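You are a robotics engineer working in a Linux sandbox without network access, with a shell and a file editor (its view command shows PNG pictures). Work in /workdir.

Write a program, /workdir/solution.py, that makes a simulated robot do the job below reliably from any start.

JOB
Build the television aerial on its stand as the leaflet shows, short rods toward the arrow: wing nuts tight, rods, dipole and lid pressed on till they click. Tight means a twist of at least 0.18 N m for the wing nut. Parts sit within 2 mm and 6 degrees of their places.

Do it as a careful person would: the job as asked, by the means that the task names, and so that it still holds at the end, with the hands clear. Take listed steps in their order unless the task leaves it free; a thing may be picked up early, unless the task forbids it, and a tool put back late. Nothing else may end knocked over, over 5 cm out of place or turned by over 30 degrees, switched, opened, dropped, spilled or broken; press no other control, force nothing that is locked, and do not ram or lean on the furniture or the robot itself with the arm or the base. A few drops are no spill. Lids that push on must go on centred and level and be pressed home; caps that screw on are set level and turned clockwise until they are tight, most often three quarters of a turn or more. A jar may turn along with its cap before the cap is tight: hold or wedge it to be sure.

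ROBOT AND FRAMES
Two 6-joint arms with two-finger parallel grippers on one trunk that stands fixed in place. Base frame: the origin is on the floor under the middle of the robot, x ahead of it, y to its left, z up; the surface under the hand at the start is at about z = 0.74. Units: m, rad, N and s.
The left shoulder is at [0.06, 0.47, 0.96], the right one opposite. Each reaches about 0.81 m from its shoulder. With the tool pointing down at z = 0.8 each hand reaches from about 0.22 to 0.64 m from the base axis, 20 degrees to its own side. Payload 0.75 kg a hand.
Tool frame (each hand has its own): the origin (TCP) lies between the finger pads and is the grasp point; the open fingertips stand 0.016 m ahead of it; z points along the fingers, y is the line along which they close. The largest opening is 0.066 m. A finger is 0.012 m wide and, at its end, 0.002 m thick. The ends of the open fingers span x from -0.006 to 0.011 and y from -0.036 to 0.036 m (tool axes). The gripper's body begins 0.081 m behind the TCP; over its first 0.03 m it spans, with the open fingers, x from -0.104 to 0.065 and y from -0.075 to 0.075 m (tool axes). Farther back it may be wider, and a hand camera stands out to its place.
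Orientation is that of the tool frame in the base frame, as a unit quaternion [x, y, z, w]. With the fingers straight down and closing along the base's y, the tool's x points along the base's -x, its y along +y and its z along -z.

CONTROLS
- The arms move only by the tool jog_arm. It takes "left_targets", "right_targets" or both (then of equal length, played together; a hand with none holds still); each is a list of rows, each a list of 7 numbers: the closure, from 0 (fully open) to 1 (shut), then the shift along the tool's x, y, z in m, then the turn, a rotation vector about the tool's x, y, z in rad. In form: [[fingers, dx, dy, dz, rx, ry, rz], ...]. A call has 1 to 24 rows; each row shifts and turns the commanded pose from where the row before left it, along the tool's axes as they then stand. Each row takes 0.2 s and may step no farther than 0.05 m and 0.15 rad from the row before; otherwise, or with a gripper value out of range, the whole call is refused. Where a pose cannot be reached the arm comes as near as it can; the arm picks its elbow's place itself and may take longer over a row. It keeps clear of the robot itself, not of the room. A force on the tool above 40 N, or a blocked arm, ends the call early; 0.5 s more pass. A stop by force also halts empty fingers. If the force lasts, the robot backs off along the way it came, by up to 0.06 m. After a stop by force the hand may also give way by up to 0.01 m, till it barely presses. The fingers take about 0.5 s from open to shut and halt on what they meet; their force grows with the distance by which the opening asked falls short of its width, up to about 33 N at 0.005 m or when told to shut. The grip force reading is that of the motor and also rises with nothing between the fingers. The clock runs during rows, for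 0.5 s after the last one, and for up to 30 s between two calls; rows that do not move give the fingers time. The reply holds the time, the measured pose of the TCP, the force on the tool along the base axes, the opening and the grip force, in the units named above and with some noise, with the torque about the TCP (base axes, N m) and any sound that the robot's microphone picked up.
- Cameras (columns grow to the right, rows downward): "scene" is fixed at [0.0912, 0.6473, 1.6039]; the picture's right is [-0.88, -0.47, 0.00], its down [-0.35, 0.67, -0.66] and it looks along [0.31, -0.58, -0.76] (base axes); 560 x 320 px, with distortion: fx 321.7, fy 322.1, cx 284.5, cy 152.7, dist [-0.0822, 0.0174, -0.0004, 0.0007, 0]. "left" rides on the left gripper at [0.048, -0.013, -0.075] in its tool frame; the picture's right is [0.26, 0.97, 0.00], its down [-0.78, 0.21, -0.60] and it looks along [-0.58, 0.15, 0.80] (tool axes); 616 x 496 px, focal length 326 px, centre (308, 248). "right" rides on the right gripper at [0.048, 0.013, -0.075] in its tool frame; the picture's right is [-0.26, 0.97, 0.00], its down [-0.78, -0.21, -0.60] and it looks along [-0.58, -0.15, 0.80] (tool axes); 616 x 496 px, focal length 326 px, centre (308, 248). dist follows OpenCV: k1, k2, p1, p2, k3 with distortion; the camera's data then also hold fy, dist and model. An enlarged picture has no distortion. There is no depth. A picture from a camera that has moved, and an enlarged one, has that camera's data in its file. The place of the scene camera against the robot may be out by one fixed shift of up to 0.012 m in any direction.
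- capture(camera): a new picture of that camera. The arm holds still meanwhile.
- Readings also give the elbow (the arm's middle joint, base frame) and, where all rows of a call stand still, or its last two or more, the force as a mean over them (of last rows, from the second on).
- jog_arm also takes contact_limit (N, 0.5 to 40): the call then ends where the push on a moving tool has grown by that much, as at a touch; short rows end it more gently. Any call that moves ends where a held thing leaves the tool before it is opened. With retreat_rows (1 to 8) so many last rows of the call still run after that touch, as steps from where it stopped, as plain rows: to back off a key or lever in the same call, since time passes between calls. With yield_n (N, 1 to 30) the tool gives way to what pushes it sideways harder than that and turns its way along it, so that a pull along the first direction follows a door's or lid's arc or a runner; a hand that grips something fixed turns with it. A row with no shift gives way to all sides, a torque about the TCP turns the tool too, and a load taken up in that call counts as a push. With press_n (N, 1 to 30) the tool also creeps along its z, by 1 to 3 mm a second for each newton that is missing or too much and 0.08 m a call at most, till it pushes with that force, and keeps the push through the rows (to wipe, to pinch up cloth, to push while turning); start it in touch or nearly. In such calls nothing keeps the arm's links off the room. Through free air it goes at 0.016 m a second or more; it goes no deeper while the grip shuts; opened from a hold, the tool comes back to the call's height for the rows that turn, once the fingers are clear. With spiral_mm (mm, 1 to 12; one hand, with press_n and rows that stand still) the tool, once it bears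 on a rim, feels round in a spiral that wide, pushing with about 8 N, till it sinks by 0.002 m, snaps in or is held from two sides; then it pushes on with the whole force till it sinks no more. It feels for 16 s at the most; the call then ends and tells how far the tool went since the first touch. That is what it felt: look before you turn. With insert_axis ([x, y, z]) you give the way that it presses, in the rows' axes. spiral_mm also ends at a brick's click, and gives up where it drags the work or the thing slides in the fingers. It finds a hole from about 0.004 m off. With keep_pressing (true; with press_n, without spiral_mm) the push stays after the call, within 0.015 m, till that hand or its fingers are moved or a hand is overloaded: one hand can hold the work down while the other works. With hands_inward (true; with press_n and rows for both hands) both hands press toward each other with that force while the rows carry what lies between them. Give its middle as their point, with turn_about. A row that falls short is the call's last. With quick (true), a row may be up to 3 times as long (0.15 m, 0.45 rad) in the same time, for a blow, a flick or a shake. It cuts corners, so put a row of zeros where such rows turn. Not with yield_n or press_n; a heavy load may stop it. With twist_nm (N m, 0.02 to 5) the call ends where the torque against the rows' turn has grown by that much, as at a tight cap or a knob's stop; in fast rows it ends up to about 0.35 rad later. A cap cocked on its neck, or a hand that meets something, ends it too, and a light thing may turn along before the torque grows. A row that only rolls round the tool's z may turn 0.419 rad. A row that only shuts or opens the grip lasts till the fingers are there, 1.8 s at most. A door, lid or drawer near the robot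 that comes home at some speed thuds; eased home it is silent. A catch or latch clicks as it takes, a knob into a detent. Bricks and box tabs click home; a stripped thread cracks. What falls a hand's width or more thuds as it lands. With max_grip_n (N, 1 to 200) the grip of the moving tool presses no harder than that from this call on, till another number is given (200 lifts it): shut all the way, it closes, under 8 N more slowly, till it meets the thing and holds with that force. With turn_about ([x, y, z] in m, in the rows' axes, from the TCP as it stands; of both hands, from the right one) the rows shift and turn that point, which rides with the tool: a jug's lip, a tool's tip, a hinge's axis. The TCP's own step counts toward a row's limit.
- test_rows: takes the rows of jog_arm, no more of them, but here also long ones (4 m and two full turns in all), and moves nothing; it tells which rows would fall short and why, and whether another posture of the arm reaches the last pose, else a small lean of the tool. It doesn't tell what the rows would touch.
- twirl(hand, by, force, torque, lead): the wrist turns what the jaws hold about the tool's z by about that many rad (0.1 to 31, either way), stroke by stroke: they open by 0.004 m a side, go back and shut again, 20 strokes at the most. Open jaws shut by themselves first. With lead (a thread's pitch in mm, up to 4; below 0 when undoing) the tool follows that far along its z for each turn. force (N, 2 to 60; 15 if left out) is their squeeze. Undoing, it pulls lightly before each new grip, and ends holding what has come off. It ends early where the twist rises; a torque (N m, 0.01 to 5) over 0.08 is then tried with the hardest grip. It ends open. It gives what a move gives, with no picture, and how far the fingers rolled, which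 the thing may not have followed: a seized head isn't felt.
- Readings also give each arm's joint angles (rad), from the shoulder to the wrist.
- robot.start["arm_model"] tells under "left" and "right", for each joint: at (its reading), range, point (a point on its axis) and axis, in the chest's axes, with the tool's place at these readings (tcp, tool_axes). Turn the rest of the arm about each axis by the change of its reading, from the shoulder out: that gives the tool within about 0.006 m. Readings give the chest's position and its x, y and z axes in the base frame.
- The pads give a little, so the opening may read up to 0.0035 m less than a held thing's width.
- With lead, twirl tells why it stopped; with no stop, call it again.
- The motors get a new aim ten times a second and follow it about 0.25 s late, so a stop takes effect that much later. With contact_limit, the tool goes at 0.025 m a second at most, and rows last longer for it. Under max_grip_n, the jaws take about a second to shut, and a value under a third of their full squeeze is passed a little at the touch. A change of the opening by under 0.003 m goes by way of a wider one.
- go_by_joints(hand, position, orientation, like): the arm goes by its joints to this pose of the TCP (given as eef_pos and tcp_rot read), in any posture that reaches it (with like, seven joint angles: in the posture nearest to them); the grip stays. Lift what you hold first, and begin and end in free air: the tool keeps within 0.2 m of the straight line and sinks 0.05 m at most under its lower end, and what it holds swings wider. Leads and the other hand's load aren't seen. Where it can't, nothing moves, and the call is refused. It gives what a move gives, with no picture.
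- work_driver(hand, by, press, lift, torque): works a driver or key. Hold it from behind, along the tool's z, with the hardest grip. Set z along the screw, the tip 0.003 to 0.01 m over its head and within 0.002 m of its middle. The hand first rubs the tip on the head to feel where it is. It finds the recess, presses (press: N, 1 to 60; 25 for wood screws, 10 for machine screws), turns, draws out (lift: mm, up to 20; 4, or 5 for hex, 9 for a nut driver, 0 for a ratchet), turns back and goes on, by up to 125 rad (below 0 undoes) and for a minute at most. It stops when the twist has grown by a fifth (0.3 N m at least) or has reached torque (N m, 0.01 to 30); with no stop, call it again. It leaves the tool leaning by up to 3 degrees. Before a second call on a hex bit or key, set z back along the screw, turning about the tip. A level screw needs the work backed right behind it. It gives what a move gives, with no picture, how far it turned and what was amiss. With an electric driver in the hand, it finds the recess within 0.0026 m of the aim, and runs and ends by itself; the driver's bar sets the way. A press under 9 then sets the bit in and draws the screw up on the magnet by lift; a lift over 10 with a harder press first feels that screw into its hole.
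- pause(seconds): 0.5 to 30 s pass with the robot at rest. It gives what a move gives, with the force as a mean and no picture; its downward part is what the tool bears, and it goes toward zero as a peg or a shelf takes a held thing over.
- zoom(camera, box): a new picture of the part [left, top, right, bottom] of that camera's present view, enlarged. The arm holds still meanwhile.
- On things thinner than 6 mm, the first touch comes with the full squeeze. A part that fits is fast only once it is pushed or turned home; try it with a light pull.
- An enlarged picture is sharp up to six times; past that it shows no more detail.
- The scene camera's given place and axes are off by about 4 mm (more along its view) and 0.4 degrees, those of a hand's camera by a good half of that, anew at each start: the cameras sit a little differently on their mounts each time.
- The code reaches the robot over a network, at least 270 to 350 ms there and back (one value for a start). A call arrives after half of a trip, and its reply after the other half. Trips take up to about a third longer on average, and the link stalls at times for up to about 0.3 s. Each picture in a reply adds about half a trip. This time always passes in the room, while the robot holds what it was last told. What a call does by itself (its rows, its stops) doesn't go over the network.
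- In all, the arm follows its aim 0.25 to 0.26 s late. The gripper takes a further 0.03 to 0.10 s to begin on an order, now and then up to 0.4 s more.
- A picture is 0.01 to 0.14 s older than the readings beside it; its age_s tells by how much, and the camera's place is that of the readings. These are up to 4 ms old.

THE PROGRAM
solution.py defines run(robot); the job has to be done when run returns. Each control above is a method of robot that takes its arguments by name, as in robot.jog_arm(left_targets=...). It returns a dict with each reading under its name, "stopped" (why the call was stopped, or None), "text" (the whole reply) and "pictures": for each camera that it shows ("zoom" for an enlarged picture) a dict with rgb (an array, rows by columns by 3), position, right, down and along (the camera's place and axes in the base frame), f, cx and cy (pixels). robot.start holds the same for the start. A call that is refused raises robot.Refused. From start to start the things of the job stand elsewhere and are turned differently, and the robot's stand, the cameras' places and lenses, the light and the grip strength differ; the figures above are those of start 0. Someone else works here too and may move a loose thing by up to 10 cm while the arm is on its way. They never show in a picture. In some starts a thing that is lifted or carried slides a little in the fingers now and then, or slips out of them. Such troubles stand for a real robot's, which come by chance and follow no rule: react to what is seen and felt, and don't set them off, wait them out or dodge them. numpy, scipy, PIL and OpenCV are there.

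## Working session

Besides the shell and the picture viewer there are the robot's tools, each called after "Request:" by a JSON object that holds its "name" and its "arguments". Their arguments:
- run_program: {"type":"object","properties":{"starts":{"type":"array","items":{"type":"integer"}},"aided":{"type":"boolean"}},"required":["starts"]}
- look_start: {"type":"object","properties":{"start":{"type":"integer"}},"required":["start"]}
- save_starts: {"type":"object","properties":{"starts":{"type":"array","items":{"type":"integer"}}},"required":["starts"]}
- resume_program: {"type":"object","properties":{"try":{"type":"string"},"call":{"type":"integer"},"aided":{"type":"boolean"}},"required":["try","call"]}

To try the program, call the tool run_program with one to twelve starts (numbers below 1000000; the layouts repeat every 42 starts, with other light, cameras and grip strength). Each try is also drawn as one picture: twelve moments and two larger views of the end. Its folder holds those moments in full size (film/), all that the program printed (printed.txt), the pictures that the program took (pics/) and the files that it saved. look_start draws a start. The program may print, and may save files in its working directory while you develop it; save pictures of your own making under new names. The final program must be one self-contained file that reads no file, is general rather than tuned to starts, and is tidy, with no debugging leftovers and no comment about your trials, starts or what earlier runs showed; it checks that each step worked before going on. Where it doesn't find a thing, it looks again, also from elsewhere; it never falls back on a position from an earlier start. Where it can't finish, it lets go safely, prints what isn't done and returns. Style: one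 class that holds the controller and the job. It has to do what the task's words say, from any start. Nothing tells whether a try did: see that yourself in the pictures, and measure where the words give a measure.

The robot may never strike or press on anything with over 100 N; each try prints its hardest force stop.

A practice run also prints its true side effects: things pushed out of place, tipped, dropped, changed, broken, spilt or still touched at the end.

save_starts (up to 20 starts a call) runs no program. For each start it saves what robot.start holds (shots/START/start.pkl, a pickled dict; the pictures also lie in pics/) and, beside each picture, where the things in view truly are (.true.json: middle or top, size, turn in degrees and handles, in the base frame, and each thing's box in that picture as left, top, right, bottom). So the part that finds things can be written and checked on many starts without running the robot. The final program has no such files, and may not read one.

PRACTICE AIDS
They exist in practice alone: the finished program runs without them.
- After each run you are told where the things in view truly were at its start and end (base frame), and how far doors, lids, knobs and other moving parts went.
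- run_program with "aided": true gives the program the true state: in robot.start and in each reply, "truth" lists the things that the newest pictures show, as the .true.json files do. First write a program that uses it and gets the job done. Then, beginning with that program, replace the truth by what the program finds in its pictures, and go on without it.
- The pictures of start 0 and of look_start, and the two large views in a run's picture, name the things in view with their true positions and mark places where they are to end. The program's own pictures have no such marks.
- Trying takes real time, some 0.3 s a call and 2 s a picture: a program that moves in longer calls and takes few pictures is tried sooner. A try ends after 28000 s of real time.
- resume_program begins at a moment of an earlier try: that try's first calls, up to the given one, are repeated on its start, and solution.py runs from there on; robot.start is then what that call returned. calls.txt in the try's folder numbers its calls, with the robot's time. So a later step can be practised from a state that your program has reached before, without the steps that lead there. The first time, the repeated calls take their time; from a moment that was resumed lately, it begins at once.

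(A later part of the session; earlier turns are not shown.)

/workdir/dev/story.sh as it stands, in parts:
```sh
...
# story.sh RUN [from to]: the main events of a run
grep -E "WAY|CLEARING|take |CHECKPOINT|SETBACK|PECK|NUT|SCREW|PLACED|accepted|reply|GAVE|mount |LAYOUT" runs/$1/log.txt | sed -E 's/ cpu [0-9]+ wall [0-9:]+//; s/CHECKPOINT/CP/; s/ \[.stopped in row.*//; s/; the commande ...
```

Request:
{"name": "run_program", "arguments": {"starts": [0,1,2,6,8,9,10,12,15,20,21,22], "aided": true}}

```text
start 0: the program ran to its end; ended at 3648 s after 1765 calls; force stops 3, the hardest at 46 N; side effects: none; picture: runs/038_start0/film.png
truly, at the start (base frame, m): aerial stand middle [0.506, -0.027, 0.803], turned -91.0 degrees; aerial boom middle [0.331, -0.027, 0.761], turned -91.0 degrees; boom clamp middle [0.596, -0.014, 0.753], turned 66.0 degrees; reflector bracket middle [0.404, 0.19, 0.793], turned -91.0 degrees; balun board middle [0.422, -0.401, 0.757], turned 11.0 degrees; wing nut middle [0.638, 0.113, 0.756], turned -73.0 degrees; wing nut middle [0.574, 0.254, 0.756], turned 33.0 degrees; wing nut middle [0.391, 0.447, 0.747], turned -179.0 degrees; folded dipole middle [0.399, -0.17, 0.761], turned -1.0 degrees; dipole lid middle [0.567, -0.281, 0.759], turned -44.0 degrees; reflector rod middle [0.497, 0.393, 0.758], turned -91.0 degrees; reflector rod middle [0.497, 0.346, 0.758], turned -91.0 degrees; reflector rod middle [0.496, 0.299, 0.758], turned -91.0 degrees; long director rod middle [0.382, -0.351, 0.758], turned -91.0 degrees; long director rod middle [0.643, -0.527, 0.751], turned -8.0 degrees; medium director rod middle [0.521, -0.531, 0.751], turned -25.0 degrees
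truly, at the end (base frame, m): aerial stand middle [0.501, -0.05, 0.803], turned -88.0 degrees; aerial boom middle [0.501, -0.052, 0.846], turned -88.0 degrees; boom clamp middle [0.501, -0.039, 0.844], turned 92.0 degrees; reflector bracket middle [0.494, 0.182, 0.884], turned -88.0 degrees; wing nut middle [0.5, -0.015, 0.859], turned 52.0 degrees; wing nut middle [0.492, 0.226, 0.86], turned 91.0 degrees; wing nut middle [0.501, -0.065, 0.859], turned 43.0 degrees; folded dipole middle [0.497, 0.086, 0.852], turned 92.0 degrees; dipole lid middle [0.497, 0.086, 0.872], turned -88.0 degrees; reflector rod middle [0.495, 0.138, 0.934], turned 92.0 degrees; reflector rod middle [0.494, 0.162, 0.9], turned 92.0 degrees; reflector rod middle [0.496, 0.299, 0.758], turned -91.0 degrees; long director rod middle [0.503, -0.109, 0.85], turned -88.0 degrees; long director rod middle [0.499, 0.029, 0.85], turned 92.0 degrees; medium director rod middle [0.507, -0.219, 0.85], turned 92.0 degrees; medium director rod middle [0.505, -0.164, 0.85], turned -88.0 degrees
GAVE UP nut
GAVE UP reflector
mounted 16 t 3648.1

start 1: the program ran to its end; ended at 3800 s after 1670 calls; force stops 1, the hardest at 40 N; side effects: uhf bracket is still touched; picture: runs/038_start1/film.png
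truly, at the start (base frame, m): aerial stand middle [0.51, 0.015, 0.803], turned -90.0 degrees; aerial boom middle [0.335, 0.013, 0.761], turned -90.0 degrees; boom clamp middle [0.49, 0.24, 0.753], turned -161.0 degrees; reflector bracket middle [0.405, 0.23, 0.793], turned -90.0 degrees; balun board middle [0.623, -0.064, 0.757], turned -87.0 degrees; wing nut middle [0.584, 0.257, 0.756], turned 63.0 degrees; wing nut middle [0.592, 0.043, 0.756], turned -69.0 degrees; wing nut middle [0.633, 0.119, 0.756], turned 167.0 degrees; folded dipole middle [0.405, -0.13, 0.761], turned 0.0 degrees; dipole lid middle [0.55, -0.252, 0.759], turned 134.0 degrees; reflector rod middle [0.44, 0.486, 0.747], turned 92.0 degrees; reflector rod middle [0.495, 0.388, 0.758], turned -90.0 degrees; reflector rod middle [0.495, 0.341, 0.758], turned -90.0 degrees; long director rod middle [0.39, -0.311, 0.758], turned -90.0 degrees; long director rod middle [0.547, -0.448, 0.751], turned -128.0 degrees; medium director rod middle [0.39, -0.358, 0.758], turned -90.0 degrees
truly, at the end (base frame, m): aerial stand middle [0.553, 0.016, 0.803], turned -90.0 degrees; aerial boom middle [0.554, 0.012, 0.846], turned -90.0 degrees; boom clamp middle [0.553, 0.025, 0.844], turned -90.0 degrees; reflector bracket middle [0.551, 0.246, 0.884], turned -90.0 degrees; balun board middle [0.401, 0.041, 0.757], turned -60.0 degrees; wing nut middle [0.584, 0.257, 0.756], turned 63.0 degrees; wing nut middle [0.553, 0.051, 0.859], turned -131.0 degrees; wing nut middle [0.553, 0.001, 0.859], turned 79.0 degrees; folded dipole middle [0.405, -0.13, 0.761], turned 0.0 degrees; dipole lid middle [0.549, -0.385, 0.759], turned 60.0 degrees; reflector rod middle [0.44, 0.486, 0.747], turned 92.0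 degrees; reflector rod middle [0.495, 0.388, 0.758], turned -90.0 degrees; reflector rod middle [0.495, 0.341, 0.758], turned -90.0 degrees; long director rod middle [0.39, -0.311, 0.758], turned -90.0 degrees; long director rod middle [0.547, -0.448, 0.751], turned -128.0 degrees; medium director rod middle [0.39, -0.358, 0.758], turned -90.0 degrees
GAVE UP nut
imit')
                                       ^^^^^^^^^^^^^^^^^^^^^^^^^^^^^^
SystemExit: time limit
 3

start 2: the program ran to its end; ended at 2969 s after 1731 calls; force stops 0; side effects: none; picture: runs/038_start2/film.png
truly, at the start (base frame, m): aerial stand middle [0.46, 0.115, 0.803], turned -90.0 degrees; aerial boom middle [0.285, 0.113, 0.761], turned -90.0 degrees; boom clamp middle [0.337, 0.207, 0.753], turned -95.0 degrees; reflector bracket middle [0.355, 0.33, 0.793], turned -90.0 degrees; balun board middle [0.585, 0.104, 0.757], turned -14.0 degrees; wing nut middle [0.542, 0.171, 0.756], turned -105.0 degrees; wing nut middle [0.588, 0.338, 0.756], turned 28.0 degrees; wing nut middle [0.416, 0.372, 0.756], turned 33.0 degrees; folded dipole middle [0.355, -0.03, 0.761], turned 0.0 degrees; dipole lid middle [0.578, -0.057, 0.759], turned -175.0 degrees; reflector rod middle [0.406, 0.58, 0.751], turned -90.0 degrees; reflector rod middle [0.466, 0.525, 0.758], turned 96.0 degrees; reflector rod middle [0.445, 0.441, 0.758], turned -90.0 degrees; long director rod middle [0.34, -0.211, 0.758], turned -90.0 degrees; long director rod middle [0.614, -0.214, 0.751], turned -3.0 degrees; medium director rod middle [0.36, -0.251, 0.758], turned -94.0 degrees
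truly, at the end (base frame, m): aerial stand middle [0.461, 0.114, 0.803], turned -91.0 degrees; aerial boom middle [0.461, 0.111, 0.846], turned -91.0 degrees; boom clamp middle [0.462, 0.123, 0.844], turned -91.0 degrees; reflector bracket middle [0.464, 0.343, 0.884], turned -91.0 degrees; wing nut middle [0.461, 0.149, 0.859], turned -137.0 degrees; wing nut middle [0.461, 0.099, 0.859], turned 104.0 degrees; wing nut middle [0.465, 0.388, 0.86], turned -174.0 degrees; folded dipole middle [0.463, 0.248, 0.852], turned 89.0 degrees; dipole lid middle [0.463, 0.248, 0.872], turned 89.0 degrees; reflector rod middle [0.463, 0.3, 0.934], turned -90.0 degrees; reflector rod middle [0.464, 0.348, 0.866], turned 89.0 degrees; reflector rod middle [0.464, 0.324, 0.9], turned -90.0 degrees; long director rod middle [0.461, 0.053, 0.85], turned 89.0 degrees; medium director rod middle [0.46, -0.002, 0.85], turned 89.0 degrees; medium director rod middle [0.459, -0.057, 0.85], turned -90.0 degrees; short director rod middle [0.458, -0.167, 0.85], turned 89.0 degrees
mounted 18 t 2968.8

start 6: the program ran to its end; ended at 2328 s after 1265 calls; force stops 0; side effects: none; picture: runs/038_start6/film.png
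truly, at the start (base frame, m): aerial stand middle [0.505, 0.075, 0.803], turned -91.0 degrees; aerial boom middle [0.33, 0.075, 0.761], turned -91.0 degrees; boom clamp middle [0.627, 0.104, 0.753], turned -110.0 degrees; reflector bracket middle [0.402, 0.292, 0.793], turned -91.0 degrees; balun board middle [0.441, -0.345, 0.757], turned 117.0 degrees; wing nut middle [0.59, 0.247, 0.756], turned -15.0 degrees; wing nut middle [0.738, 0.305, 0.749], turned -164.0 degrees; wing nut middle [0.63, 0.202, 0.756], turned 0.0 degrees; folded dipole middle [0.399, -0.068, 0.761], turned -1.0 degrees; dipole lid middle [0.546, -0.142, 0.759], turned 129.0 degrees; reflector rod middle [0.564, 0.491, 0.758], turned 90.0 degrees; reflector rod middle [0.494, 0.449, 0.758], turned -91.0 degrees; reflector rod middle [0.494, 0.402, 0.758], turned -91.0 degrees; long director rod middle [0.382, -0.249, 0.758], turned -91.0 degrees; long director rod middle [0.59, -0.423, 0.751], turned 83.0 degrees; medium director rod middle [0.412, -0.413, 0.751], turned 89.0 degrees
truly, at the end (base frame, m): aerial stand middle [0.507, 0.075, 0.803], turned -91.0 degrees; aerial boom middle [0.507, 0.072, 0.846], turned -91.0 degrees; boom clamp middle [0.507, 0.084, 0.844], turned -91.0 degrees; reflector bracket middle [0.512, 0.305, 0.884], turned -91.0 degrees; wing nut middle [0.508, 0.11, 0.859], turned -137.0 degrees; wing nut middle [0.507, 0.06, 0.859], turned -111.0 degrees; folded dipole middle [0.51, 0.209, 0.852], turned 89.0 degrees; dipole lid middle [0.51, 0.209, 0.872], turned 89.0 degrees; reflector rod middle [0.511, 0.285, 0.9], turned 89.0 degrees; reflector rod middle [0.512, 0.309, 0.866], turned -91.0 degrees; reflector rod middle [0.511, 0.261, 0.934], turned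 -91.0 degrees; long director rod middle [0.506, 0.014, 0.85], turned -91.0 degrees; long director rod middle [0.509, 0.152, 0.85], turned -91.0 degrees; medium director rod middle [0.505, -0.041, 0.85], turned -91.0 degrees; medium director rod middle [0.504, -0.095, 0.85], turned 89.0 degrees; short director rod middle [0.502, -0.205, 0.85], turned 89.0 degrees
mounted 18 t 2327.8

start 8: the program ran to its end; ended at 2421 s after 1143 calls; force stops 0; side effects: none; picture: runs/038_start8/film.png
truly, at the start (base frame, m): aerial stand middle [0.51, 0.065, 0.803], turned -90.0 degrees; aerial boom middle [0.335, 0.063, 0.761], turned -90.0 degrees; boom clamp middle [0.629, 0.149, 0.753], turned -119.0 degrees; reflector bracket middle [0.405, 0.28, 0.793], turned -90.0 degrees; balun board middle [0.592, 0.025, 0.757], turned -115.0 degrees; wing nut middle [0.473, 0.533, 0.749], turned -77.0 degrees; wing nut middle [0.621, 0.258, 0.756], turned 67.0 degrees; folded dipole middle [0.405, -0.08, 0.761], turned 0.0 degrees; dipole lid middle [0.5, -0.175, 0.759], turned -90.0 degrees; reflector rod middle [0.495, 0.485, 0.758], turned -90.0 degrees; reflector rod middle [0.495, 0.438, 0.758], turned -90.0 degrees; reflector rod middle [0.495, 0.391, 0.758], turned -90.0 degrees; long director rod middle [0.39, -0.261, 0.758], turned -90.0 degrees; long director rod middle [0.617, -0.36, 0.758], turned 73.0 degrees; medium director rod middle [0.376, -0.472, 0.751], turned -93.0 degrees; medium director rod middle [0.406, -0.355, 0.758], turned -60.0 degrees
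truly, at the end (base frame, m): aerial stand middle [0.508, 0.063, 0.803], turned -90.0 degrees; aerial boom middle [0.509, 0.061, 0.846], turned -90.0 degrees; boom clamp middle [0.509, 0.073, 0.844], turned -90.0 degrees; reflector bracket middle [0.508, 0.293, 0.884], turned -90.0 degrees; balun board middle [0.592, 0.025, 0.757], turned -115.0 degrees; wing nut middle [0.509, 0.048, 0.859], turned -82.0 degrees; wing nut middle [0.508, 0.098, 0.859], turned -88.0 degrees; folded dipole middle [0.508, 0.198, 0.852], turned 90.0 degrees; dipole lid middle [0.508, 0.198, 0.872], turned -90.0 degrees; reflector rod middle [0.508, 0.273, 0.9], turned -90.0 degrees; reflector rod middle [0.508, 0.297, 0.866], turned -90.0 degrees; reflector rod middle [0.508, 0.249, 0.934], turned -90.0 degrees; long director rod middle [0.509, 0.141, 0.85], turned -90.0 degrees; long director rod middle [0.51, 0.003, 0.85], turned 91.0 degrees; medium director rod middle [0.51, -0.052, 0.85], turned 90.0 degrees; medium director rod middle [0.51, -0.107, 0.85], turned 90.0 degrees
GAVE UP balun
mounted 17 t 2421.2

start 9: the program ran to its end; ended at 2284 s after 1204 calls; force stops 1, the hardest at 40 N; side effects: none; picture: runs/038_start9/film.png
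truly, at the start (base frame, m): aerial stand middle [0.46, 0.015, 0.803], turned -90.0 degrees; aerial boom middle [0.265, 0.052, 0.761], turned 90.0 degrees; boom clamp middle [0.362, 0.115, 0.753], turned -22.0 degrees; reflector bracket middle [0.355, 0.23, 0.793], turned -90.0 degrees; balun board middle [0.581, -0.148, 0.757], turned 142.0 degrees; wing nut middle [0.504, 0.307, 0.756], turned 10.0 degrees; wing nut middle [0.557, 0.15, 0.756], turned 14.0 degrees; wing nut middle [0.588, 0.103, 0.756], turned 143.0 degrees; folded dipole middle [0.355, -0.13, 0.761], turned 0.0 degrees; dipole lid middle [0.533, -0.478, 0.752], turned 53.0 degrees; reflector rod middle [0.445, 0.435, 0.758], turned -90.0 degrees; reflector rod middle [0.445, 0.388, 0.758], turned -90.0 degrees; reflector rod middle [0.445, 0.341, 0.758], turned -90.0 degrees; long director rod middle [0.34, -0.311, 0.758], turned -90.0 degrees; long director rod middle [0.51, -0.405, 0.758], turned -90.0 degrees; medium director rod middle [0.34, -0.358, 0.758], turned -90.0 degrees
truly, at the end (base frame, m): aerial stand middle [0.46, 0.013, 0.803], turned -90.0 degrees; aerial boom middle [0.46, 0.01, 0.846], turned -90.0 degrees; boom clamp middle [0.46, 0.022, 0.844], turned 90.0 degrees; reflector bracket middle [0.461, 0.242, 0.884], turned -90.0 degrees; wing nut middle [0.46, -0.002, 0.859], turned 40.0 degrees; wing nut middle [0.461, 0.287, 0.86], turned 20.0 degrees; wing nut middle [0.46, 0.048, 0.859], turned 23.0 degrees; folded dipole middle [0.461, 0.147, 0.852], turned -90.0 degrees; dipole lid middle [0.461, 0.147, 0.872], turned 90.0 degrees; reflector rod middle [0.461, 0.247, 0.866], turned 90.0 degrees; reflector rod middle [0.461, 0.223, 0.9], turned 90.0 degrees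; reflector rod middle [0.461, 0.199, 0.934], turned -90.0 degrees; long director rod middle [0.46, 0.09, 0.85], turned -90.0 degrees; long director rod middle [0.46, -0.048, 0.85], turned 90.0 degrees; medium director rod middle [0.46, -0.103, 0.85], turned -90.0 degrees; medium director rod middle [0.459, -0.158, 0.85], turned -90.0 degrees
mounted 18 t 2283.4

start 10: the program ran to its end; ended at 3801 s after 1632 calls; force stops 0; side effects: none; picture: runs/038_start10/film.png
truly, at the start (base frame, m): aerial stand middle [0.51, 0.015, 0.803], turned -90.0 degrees; aerial boom middle [0.335, 0.013, 0.761], turned -90.0 degrees; boom clamp middle [0.584, 0.083, 0.753], turned -89.0 degrees; reflector bracket middle [0.405, 0.23, 0.793], turned -90.0 degrees; balun board middle [0.566, -0.299, 0.757], turned -155.0 degrees; wing nut middle [0.286, 0.152, 0.752], turned 177.0 degrees; wing nut middle [0.276, 0.06, 0.747], turned -96.0 degrees; wing nut middle [0.613, 0.187, 0.756], turned 95.0 degrees; folded dipole middle [0.405, -0.13, 0.761], turned 0.0 degrees; dipole lid middle [0.474, -0.201, 0.759], turned -176.0 degrees; reflector rod middle [0.495, 0.435, 0.758], turned -90.0 degrees; reflector rod middle [0.495, 0.388, 0.758], turned -90.0 degrees; reflector rod middle [0.495, 0.341, 0.758], turned -90.0 degrees; long director rod middle [0.39, -0.311, 0.758], turned -90.0 degrees; long director rod middle [0.474, -0.393, 0.758], turned -91.0 degrees; medium director rod middle [0.39, -0.358, 0.758], turned -90.0 degrees
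truly, at the end (base frame, m): aerial stand middle [0.51, 0.011, 0.803], turned -90.0 degrees; aerial boom middle [0.511, 0.008, 0.846], turned -90.0 degrees; boom clamp middle [0.511, 0.02, 0.844], turned -90.0 degrees; reflector bracket middle [0.512, 0.24, 0.884], turned -90.0 degrees; balun board middle [0.512, 0.145, 0.87], turned 90.0 degrees; wing nut middle [0.51, -0.004, 0.859], turned -82.0 degrees; wing nut middle [0.587, 0.294, 0.753], turned 29.0 degrees; wing nut middle [0.51, 0.046, 0.859], turned -38.0 degrees; folded dipole middle [0.511, 0.145, 0.852], turned 90.0 degrees; dipole lid middle [0.353, 0.017, 0.759], turned -120.0 degrees; reflector rod middle [0.495, 0.435, 0.758], turned -90.0 degrees; reflector rod middle [0.495, 0.388, 0.758], turned -90.0 degrees; reflector rod middle [0.495, 0.341, 0.758], turned -90.0 degrees; long director rod middle [0.39, -0.311, 0.758], turned -90.0 degrees; long director rod middle [0.474, -0.393, 0.758], turned -91.0 degrees; medium director rod middle [0.39, -0.358, 0.758], turned -90.0 degrees
GAVE UP nut
GAVE UP balun
imit')
                                       ^^^^^^^^^^^^^^^^^^^^^^^^^^^^^^
SystemExit: time limit
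 6

start 12: the program ran to its end; ended at 2811 s after 1293 calls; force stops 0; side effects: none; picture: runs/038_start12/film.png
truly, at the start (base frame, m): aerial stand middle [0.443, 0.035, 0.803], turned 92.0 degrees; aerial boom middle [0.285, 0.062, 0.761], turned -90.0 degrees; boom clamp middle [0.334, 0.131, 0.753], turned 109.0 degrees; reflector bracket middle [0.355, 0.28, 0.793], turned -90.0 degrees; balun board middle [0.529, -0.147, 0.757], turned 173.0 degrees; wing nut middle [0.553, 0.101, 0.756], turned 72.0 degrees; wing nut middle [0.509, 0.345, 0.756], turned -173.0 degrees; wing nut middle [0.587, 0.143, 0.756], turned -5.0 degrees; folded dipole middle [0.355, -0.08, 0.761], turned 0.0 degrees; dipole lid middle [0.45, -0.175, 0.759], turned -90.0 degrees; reflector rod middle [0.445, 0.485, 0.758], turned -90.0 degrees; reflector rod middle [0.481, 0.523, 0.751], turned 94.0 degrees; reflector rod middle [0.536, 0.435, 0.758], turned 92.0 degrees; long director rod middle [0.34, -0.261, 0.758], turned -90.0 degrees; long director rod middle [0.51, -0.355, 0.758], turned -90.0 degrees; medium director rod middle [0.639, -0.456, 0.751], turned -89.0 degrees
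truly, at the end (base frame, m): aerial stand middle [0.443, 0.034, 0.803], turned 92.0 degrees; aerial boom middle [0.442, 0.036, 0.846], turned 92.0 degrees; boom clamp middle [0.443, 0.024, 0.844], turned -88.0 degrees; reflector bracket middle [0.451, -0.196, 0.884], turned 92.0 degrees; wing nut middle [0.442, 0.049, 0.859], turned -127.0 degrees; folded dipole middle [0.447, -0.101, 0.852], turned 92.0 degrees; reflector rod middle [0.451, -0.2, 0.866], turned 92.0 degrees; reflector rod middle [0.449, -0.153, 0.934], turned -88.0 degrees; reflector rod middle [0.45, -0.177, 0.9], turned 92.0 degrees; long director rod middle [0.44, 0.094, 0.85], turned 92.0 degrees; medium director rod middle [0.438, 0.148, 0.85], turned -88.0 degrees; medium director rod middle [0.436, 0.203, 0.85], turned -88.0 degrees; short director rod middle [0.432, 0.313, 0.85], turned 92.0 degrees; short director rod middle [0.434, 0.258, 0.85], turned -88.0 degrees; yellow cloth middle [0.511, 0.691, 0.758]
mounted 18 t 2810.6

start 15: the program ran to its end; ended at 3805 s after 1409 calls; force stops 0; side effects: none; picture: runs/038_start15/film.png
truly, at the start (base frame, m): aerial stand middle [0.482, -0.015, 0.803], turned -99.0 degrees; aerial boom middle [0.285, -0.037, 0.761], turned -90.0 degrees; boom clamp middle [0.439, 0.275, 0.753], turned 74.0 degrees; reflector bracket middle [0.355, 0.18, 0.793], turned -90.0 degrees; balun board middle [0.598, -0.31, 0.757], turned 111.0 degrees; wing nut middle [0.362, 0.297, 0.756], turned 17.0 degrees; wing nut middle [0.595, 0.252, 0.756], turned -58.0 degrees; folded dipole middle [0.355, -0.18, 0.761], turned 0.0 degrees; dipole lid middle [0.45, -0.275, 0.759], turned -90.0 degrees; reflector rod middle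 [0.445, 0.385, 0.758], turned -90.0 degrees; reflector rod middle [0.445, 0.338, 0.758], turned -90.0 degrees; reflector rod middle [0.435, 0.431, 0.751], turned 94.0 degrees; long director rod middle [0.34, -0.361, 0.758], turned -90.0 degrees; long director rod middle [0.563, -0.409, 0.758], turned 89.0 degrees; medium director rod middle [0.511, -0.477, 0.758], turned -85.0 degrees; medium director rod middle [0.55, -0.582, 0.751], turned 87.0 degrees
truly, at the end (base frame, m): aerial stand middle [0.458, -0.015, 0.803], turned -107.0 degrees; aerial boom middle [0.458, -0.017, 0.846], turned -107.0 degrees; boom clamp middle [0.461, -0.006, 0.844], turned -108.0 degrees; reflector bracket middle [0.527, 0.204, 0.884], turned -107.0 degrees; balun board middle [0.499, 0.115, 0.87], turned 73.0 degrees; wing nut middle [0.541, 0.248, 0.86], turned -154.0 degrees; folded dipole middle [0.499, 0.114, 0.852], turned 73.0 degrees; dipole lid middle [0.326, 0.017, 0.759], turned -180.0 degrees; reflector rod middle [0.529, 0.209, 0.866], turned 72.0 degrees; reflector rod middle [0.522, 0.186, 0.9], turned -107.0 degrees; reflector rod middle [0.435, 0.431, 0.751], turned 94.0 degrees; long director rod middle [0.34, -0.361, 0.758], turned -90.0 degrees; long director rod middle [0.563, -0.409, 0.758], turned 89.0 degrees; medium director rod middle [0.511, -0.477, 0.758], turned -85.0 degrees; medium director rod middle [0.55, -0.582, 0.751], turned 87.0 degrees; short director rod middle [0.525, -0.361, 0.758], turned -90.0 degrees
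GAVE UP lid
imit')
                                       ^^^^^^^^^^^^^^^^^^^^^^^^^^^^^^
SystemExit: time limit
 10

start 20: the program ran to its end; ended at 2190 s after 1068 calls; force stops 0; side effects: none; picture: runs/038_start20/film.png
truly, at the start (base frame, m): aerial stand middle [0.455, 0.095, 0.803], turned -90.0 degrees; aerial boom middle [0.28, 0.092, 0.761], turned -90.0 degrees; boom clamp middle [0.341, 0.127, 0.753], turned -30.0 degrees; reflector bracket middle [0.349, 0.31, 0.793], turned -90.0 degrees; balun board middle [0.541, -0.068, 0.757], turned 158.0 degrees; wing nut middle [0.42, 0.371, 0.756], turned -6.0 degrees; wing nut middle [0.533, 0.265, 0.756], turned 94.0 degrees; folded dipole middle [0.351, -0.05, 0.761], turned 0.0 degrees; dipole lid middle [0.447, -0.145, 0.759], turned -90.0 degrees; reflector rod middle [0.437, 0.515, 0.758], turned -90.0 degrees; reflector rod middle [0.438, 0.468, 0.758], turned -90.0 degrees; reflector rod middle [0.559, 0.41, 0.758], turned 90.0 degrees; long director rod middle [0.337, -0.231, 0.758], turned -90.0 degrees; long director rod middle [0.471, -0.352, 0.756], turned -177.0 degrees; medium director rod middle [0.338, -0.278, 0.758], turned -90.0 degrees; medium director rod middle [0.317, -0.405, 0.751], turned 174.0 degrees
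truly, at the end (base frame, m): aerial stand middle [0.457, 0.096, 0.803], turned -90.0 degrees; aerial boom middle [0.457, 0.093, 0.846], turned -90.0 degrees; boom clamp middle [0.457, 0.105, 0.844], turned -90.0 degrees; reflector bracket middle [0.458, 0.325, 0.884], turned -90.0 degrees; wing nut middle [0.457, 0.131, 0.859], turned -120.0 degrees; wing nut middle [0.457, 0.081, 0.859], turned 47.0 degrees; folded dipole middle [0.458, 0.23, 0.852], turned 89.0 degrees; dipole lid middle [0.458, 0.23, 0.872], turned -91.0 degrees; reflector rod middle [0.458, 0.306, 0.9], turned -90.0 degrees; reflector rod middle [0.458, 0.282, 0.934], turned -90.0 degrees; reflector rod middle [0.458, 0.33, 0.866], turned 90.0 degrees; long director rod middle [0.457, 0.173, 0.85], turned -90.0 degrees; long director rod middle [0.457, 0.035, 0.85], turned -90.0 degrees; medium director rod middle [0.457, -0.075, 0.85], turned -90.0 degrees; medium director rod middle [0.457, -0.02, 0.85], turned -90.0 degrees; short director rod middle [0.457, -0.13, 0.85], turned -90.0 degrees
mounted 18 t 2189.8

start 21: the program ran to its end; ended at 2834 s after 1354 calls; force stops 0; side effects: none; picture: runs/038_start21/film.png
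truly, at the start (base frame, m): aerial stand middle [0.51, 0.115, 0.803], turned -90.0 degrees; aerial boom middle [0.335, 0.113, 0.761], turned -90.0 degrees; boom clamp middle [0.577, 0.315, 0.753], turned -6.0 degrees; reflector bracket middle [0.405, 0.33, 0.793], turned -90.0 degrees; balun board middle [0.533, -0.231, 0.757], turned 78.0 degrees; wing nut middle [0.463, 0.32, 0.756], turned 61.0 degrees; wing nut middle [0.417, 0.221, 0.756], turned 154.0 degrees; wing nut middle [0.625, 0.394, 0.756], turned 139.0 degrees; folded dipole middle [0.405, -0.03, 0.761], turned 0.0 degrees; dipole lid middle [0.483, -0.146, 0.759], turned 61.0 degrees; reflector rod middle [0.495, 0.535, 0.758], turned -90.0 degrees; reflector rod middle [0.495, 0.488, 0.758], turned -90.0 degrees; reflector rod middle [0.495, 0.441, 0.758], turned -90.0 degrees; long director rod middle [0.39, -0.211, 0.758], turned -90.0 degrees; long director rod middle [0.651, -0.271, 0.756], turned 89.0 degrees; medium director rod middle [0.348, -0.276, 0.758], turned -86.0 degrees
truly, at the end (base frame, m): aerial stand middle [0.559, 0.134, 0.803], turned -99.0 degrees; aerial boom middle [0.558, 0.131, 0.846], turned -99.0 degrees; boom clamp middle [0.56, 0.143, 0.844], turned -99.0 degrees; wing nut middle [0.564, 0.169, 0.859], turned -86.0 degrees; wing nut middle [0.556, 0.119, 0.859], turned 112.0 degrees; folded dipole middle [0.58, 0.267, 0.852], turned 81.0 degrees; reflector rod middle [0.596, 0.364, 0.865], turned 81.0 degrees; reflector rod middle [0.326, 0.19, 0.758], turned 1.0 degrees; reflector rod middle [0.592, 0.341, 0.9], turned -100.0 degrees; long director rod middle [0.549, 0.074, 0.85], turned 81.0 degrees; medium director rod middle [0.54, 0.02, 0.85], turned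 81.0 degrees; medium director rod middle [0.531, -0.034, 0.85], turned -99.0 degrees; short director rod middle [0.522, -0.089, 0.85], turned 81.0 degrees; short director rod middle [0.514, -0.143, 0.85], turned 81.0 degrees
GAVE UP reflector
mounted 17 t 2834.3

start 22: the program ran to its end; ended at 3801 s after 2021 calls; force stops 0; side effects: uhf reflector1 is still touched; picture: runs/038_start22/film.png
truly, at the start (base frame, m): aerial stand middle [0.51, -0.035, 0.803], turned -90.0 degrees; aerial boom middle [0.335, -0.037, 0.761], turned -90.0 degrees; boom clamp middle [0.404, 0.061, 0.753], turned 30.0 degrees; reflector bracket middle [0.405, 0.181, 0.793], turned -90.0 degrees; balun board middle [0.486, -0.252, 0.757], turned -137.0 degrees; wing nut middle [0.581, 0.047, 0.756], turned 75.0 degrees; wing nut middle [0.422, -0.013, 0.756], turned -55.0 degrees; wing nut middle [0.608, -0.041, 0.756], turned 110.0 degrees; folded dipole middle [0.405, -0.18, 0.761], turned 0.0 degrees; dipole lid middle [0.464, -0.526, 0.752], turned -5.0 degrees; reflector rod middle [0.437, 0.434, 0.751], turned -93.0 degrees; reflector rod middle [0.572, 0.352, 0.758], turned 91.0 degrees; reflector rod middle [0.495, 0.291, 0.758], turned -90.0 degrees; long director rod middle [0.39, -0.361, 0.758], turned -90.0 degrees; long director rod middle [0.625, -0.5, 0.747], turned 103.0 degrees; medium director rod middle [0.438, -0.398, 0.758], turned 95.0 degrees
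truly, at the end (base frame, m): aerial stand middle [0.531, 0.004, 0.803], turned -90.0 degrees; aerial boom middle [0.531, 0.002, 0.846], turned -91.0 degrees; boom clamp middle [0.531, 0.014, 0.844], turned 89.0 degrees; reflector bracket middle [0.537, 0.234, 0.885], turned -91.0 degrees; folded dipole middle [0.533, 0.139, 0.852], turned -91.0 degrees; dipole lid middle [0.533, 0.139, 0.872], turned 89.0 degrees; reflector rod middle [0.437, 0.434, 0.751], turned -93.0 degrees; reflector rod middle [0.536, 0.238, 0.866], turned 89.0 degrees; reflector rod middle [0.495, 0.291, 0.758], turned -90.0 degrees; long director rod middle [0.39, -0.361, 0.758], turned -90.0 degrees; long director rod middle [0.625, -0.5, 0.747], turned 103.0 degrees; medium director rod middle [0.438, -0.398, 0.758], turned 95.0 degrees; medium director rod middle [0.601, -0.394, 0.758], turned 106.0 degrees; short director rod middle [0.349, -0.429, 0.758], turned 60.0 degrees; short director rod middle [0.329, -0.526, 0.751], turned 31.0 degrees; job board middle [0.475, -0.035, 0.743], turned -90.0 degrees
GAVE UP nut
GAVE UP nut
imit')
                                       ^^^^^^^^^^^^^^^^^^^^^^^^^^^^^^
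SystemExit: time limit
 7
```

```bash
cd /workdir && for s in 0 1 8 10 15 21 22; do echo "== $s"; grep -hE "SETBACK|GAVE|REFASTEN|PRESS HOME|CHECKPOINT done" runs/038_start$s/log.txt | sed -E 's/CHECKPOINT //; s/ cpu.*//' | cut -c1-110 | awk '{printf "%s | ", $0} END {print ""}'; done
```

```text
== 0
[159] done boom t 453.2 | [192] done clamp t 504.1 | [441] SETBACK RuntimeError('the nut 2 does not get tight')  | [535] SETBACK RuntimeError('the nut 2 does not get tight')  | [623] SETBACK RuntimeError('the nut 2 does not get tight')  | [711] SETBACK RuntimeError('the nut 2 does not get tight')  | [810] SETBACK RuntimeError('the nut 2 does not get tight')  | [897] SETBACK RuntimeError('the nut 2 does not get tight')  | [897] GAVE UP nut | [912] SETBACK RuntimeError('the hand was stopped on its way')  | [937] SETBACK RuntimeError('the hand was stopped on its way')  | [974] SETBACK RuntimeError('the boom is not where it was')  | [1057] done nut 2 t 2210.3 | [1090] done bracket t 2266.2 | [1172] done nut 1 t 2444.1 | [1186] SETBACK RuntimeError('the fingers have missed the dipole')  | [1253] done dipole t 2629.8 | [1321] done balun t 2755.8 | [1342] SETBACK RuntimeError('the fingers have missed the lid')  | [1430] PRESS HOME lid ('left', np.float64(0.3)) | [1441] done lid t 3005.8 | [1457] SETBACK RuntimeError('the place is out of reach')  | [1457] SETBACK RuntimeError('the place for the reflector 3 is out of reach')  | [1457] SETBACK RuntimeError('the place for the reflector 3 is out of reach')  | [1457] SETBACK RuntimeError('the place for the reflector 3 is out of reach')  | [1457] SETBACK RuntimeError('the place for the reflector 3 is out of reach')  | [1457] SETBACK RuntimeError('the place for the reflector 3 is out of reach')  | [1457] GAVE UP reflector | [1509] done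 reflector 1 t 3163.0 | [1546] done reflector 3 t 3243.4 | [1578] done red 2 t 3303.5 | [1610] done red 1 t 3361.2 | [1640] done yellow 2 t 3411.5 | [1673] done yellow 1 t 3464.5 | [1705] done green 1 t 3515.9 | [1764] done green 2 t 3641.5 | 
== 1
[291] done boom t 870.5 | [382] done clamp t 990.7 | [646] SETBACK RuntimeError('the nut 2 does not get tight')  | [815] SETBACK RuntimeError('the nut 2 does not get tight')  | [1205] SETBACK RuntimeError('the nut 2 does not get tight')  | [1314] SETBACK RuntimeError('the nut 2 does not get tight')  | [1418] SETBACK RuntimeError('the nut 2 does not get tight')  | [1516] SETBACK RuntimeError('the nut 2 does not get tight')  | [1516] GAVE UP nut | [1639] done nut 3 t 3728.2 | 
== 8
[69] done boom t 214.7 | [145] done clamp t 353.8 | [295] done nut 3 t 659.2 | [392] done nut 1 t 863.0 | [425] done bracket t 920.7 | [511] done nut 2 t 1108.5 | [547] PRESS HOME dipole ('left', np.float64(0.6)) | [561] done dipole t 1217.4 | [561] SETBACK RuntimeError('there is no way to take the balun')  | [592] SETBACK RuntimeError('there is no way to take the balun')  | [625] SETBACK RuntimeError('there is no way to take the balun')  | [658] SETBACK RuntimeError('there is no way to take the balun')  | [691] SETBACK RuntimeError('there is no way to take the balun')  | [724] SETBACK RuntimeError('there is no way to take the balun')  | [724] GAVE UP balun | [784] PRESS HOME lid ('left', np.float64(0.0)) | [797] done lid t 1811.2 | [830] done reflector 1 t 1864.6 | [863] done reflector 3 t 1917.2 | [895] done reflector 2 t 1973.4 | [946] done red 1 t 2082.2 | [978] done red 2 t 2140.4 | [1009] PRESS HOME yellow 2 ('right', np.float64(0.8)) | [1021] done yellow 2 t 2221.0 | [1066] done yellow 1 t 2284.3 | [1098] PRESS HOME green 2 ('right', np.float64(0.1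)) | [1112] done green 2 t 2364.1 | [1142] done green 1 t 2413.8 | 
== 10
[112] done boom t 296.9 | [148] done clamp t 358.2 | [376] SETBACK RuntimeError('the nut 2 does not get tight')  | [486] done nut 2 t 951.6 | [642] done nut 1 t 1226.2 | [655] SETBACK RuntimeError('the hand was stopped on its way')  | [794] done bracket t 1539.5 | [794] SETBACK RuntimeError('there is no way to take the nut 3')  | [815] SETBACK RuntimeError('the fingers have missed the nut 3')  | [1022] SETBACK RuntimeError('the nut 3 has not stayed on its seat')  | [1034] SETBACK RuntimeError('there is no way to take the nut 3')  | [1144] SETBACK RuntimeError('no nut is to be found')  | [1252] SETBACK RuntimeError('no nut is to be found')  | [1252] GAVE UP nut | [1292] done dipole t 2943.5 | [1361] SETBACK RuntimeError('the balun has not stayed on its seat')  | [1372] SETBACK RuntimeError('the fingers have missed the balun')  | [1439] SETBACK RuntimeError('no balun is to be found')  | [1497] SETBACK RuntimeError('no balun is to be found')  | [1555] SETBACK RuntimeError('no balun is to be found')  | [1613] SETBACK RuntimeError('no balun is to be found')  | [1613] GAVE UP balun | 
== 15
[95] done boom t 298.5 | [180] done clamp t 431.9 | [262] done nut 3 t 613.0 | [351] done nut 2 t 811.9 | [386] done bracket t 876.7 | [473] done nut 1 t 1056.5 | [509] PRESS HOME dipole ('left', np.float64(1.4)) | [520] done dipole t 1153.4 | [617] done balun t 1303.4 | [629] SETBACK RuntimeError('no free way for the hand')  | [631] SETBACK RuntimeError('no free way for the hand')  | [633] SETBACK RuntimeError('no free way for the hand')  | [636] SETBACK RuntimeError('the hand was stopped on its way')  | [640] SETBACK RuntimeError('the hand was stopped on its way')  | [644] SETBACK RuntimeError('the hand was stopped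 on its way')  | [647] GAVE UP lid | [650] SETBACK RuntimeError('the lid has turned in the fingers')  | [689] SETBACK RuntimeError('the bracket is not where it was')  | [721] done reflector 2 t 1535.6 | [756] done reflector 1 t 1600.5 | [953] SETBACK RuntimeError('no reflector is to be found')  | [1085] SETBACK RuntimeError('no reflector is to be found')  | [1268] SETBACK RuntimeError('no reflector is to be found')  | [1396] SETBACK RuntimeError('no reflector is to be found')  | 
== 21
[129] done boom t 332.3 | [200] done clamp t 440.8 | [276] done nut 3 t 609.0 | [377] done nut 1 t 814.5 | [427] done bracket t 885.7 | [523] done nut 2 t 1079.5 | [560] done dipole t 1143.1 | [639] done balun t 1278.9 | [691] PRESS HOME lid ('left', np.float64(0.0)) | [704] done lid t 1403.3 | [757] SETBACK RuntimeError('the reflector 2 has shifted in the fingers')  | [762] SETBACK RuntimeError('the reflector 2 has turned in the fingers')  | [766] SETBACK RuntimeError('the reflector 2 has turned in the fingers')  | [811] done reflector 2 t 1595.6 | [842] done reflector 1 t 1650.1 | [919] SETBACK RuntimeError('no free way for the hand')  | [921] SETBACK RuntimeError('no free way for the hand')  | [923] SETBACK RuntimeError('no free way for the hand')  | [925] SETBACK RuntimeError('no free way for the hand')  | [932] SETBACK RuntimeError('the reflector 3 has turned in the fingers')  | [997] SETBACK RuntimeError('the bracket is not where it was')  | [997] GAVE UP reflector | [1069] PRESS HOME red 1 ('left', np.float64(0.2)) | [1082] done red 1 t 2295.0 | [1082] REFASTEN ['reflector 1', 'reflector 2', 'dipole', 'lid', 'red 1'] 1 | [1085] PRESS HOME reflector 1 ('left', np.float64(1.6)) | [1095] done reflector 1 t 2318.4 | [1095] REFASTEN ['reflector 2', 'dipole', 'lid', 'red 1'] 1 | [1098] PRESS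 HOME reflector 2 ('left', np.float64(1.2)) | [1110] done reflector 2 t 2343.9 | [1110] REFASTEN ['dipole', 'lid', 'red 1'] 1 | [1113] PRESS HOME dipole ('left', np.float64(1.4)) | [1124] done dipole t 2376.5 | [1183] done red 2 t 2503.4 | [1191] SETBACK RuntimeError('the place is out of reach')  | [1227] done yellow 2 t 2601.5 | [1258] done yellow 1 t 2657.3 | [1309] PRESS HOME green 2 ('right', np.float64(0.5)) | [1321] done green 2 t 2774.0 | [1352] done green 1 t 2824.6 | 
== 22
[148] done boom t 388.5 | [183] done clamp t 454.7 | [349] SETBACK RuntimeError('the nut 2 does not get tight')  | [500] done nut 2 t 1118.1 | [766] SETBACK RuntimeError('the nut 1 does not get tight')  | [902] SETBACK RuntimeError('the nut 1 does not get tight')  | [1044] SETBACK RuntimeError('the nut 1 does not get tight')  | [1187] SETBACK RuntimeError('the nut 1 does not get tight')  | [1358] SETBACK RuntimeError('the nut 1 does not get tight')  | [1496] SETBACK RuntimeError('the nut 1 does not get tight')  | [1496] GAVE UP nut | [1498] SETBACK RuntimeError('the hand was stopped on its way')  | [1533] done bracket t 2899.8 | [1545] SETBACK RuntimeError('the hand was stopped on its way')  | [1549] SETBACK RuntimeError('the hand was stopped on its way')  | [1555] SETBACK RuntimeError('there is no way to take the nut 3')  | [1573] SETBACK RuntimeError('there is no way to take the nut 1')  | [1590] SETBACK RuntimeError('there is no way to take the nut 1')  | [1603] SETBACK RuntimeError('there is no way to take the nut 1')  | [1603] GAVE UP nut | [1692] PRESS HOME dipole ('left', np.float64(1.4)) | [1702] done dipole t 3327.0 | [1798] done balun t 3448.6 | [1947] SETBACK RuntimeError('the lid has not stayed on its seat')  | [1980] PRESS HOME lid ('left', np.float64(0.2)) | [1994] done lid t 3752.3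 | 
```

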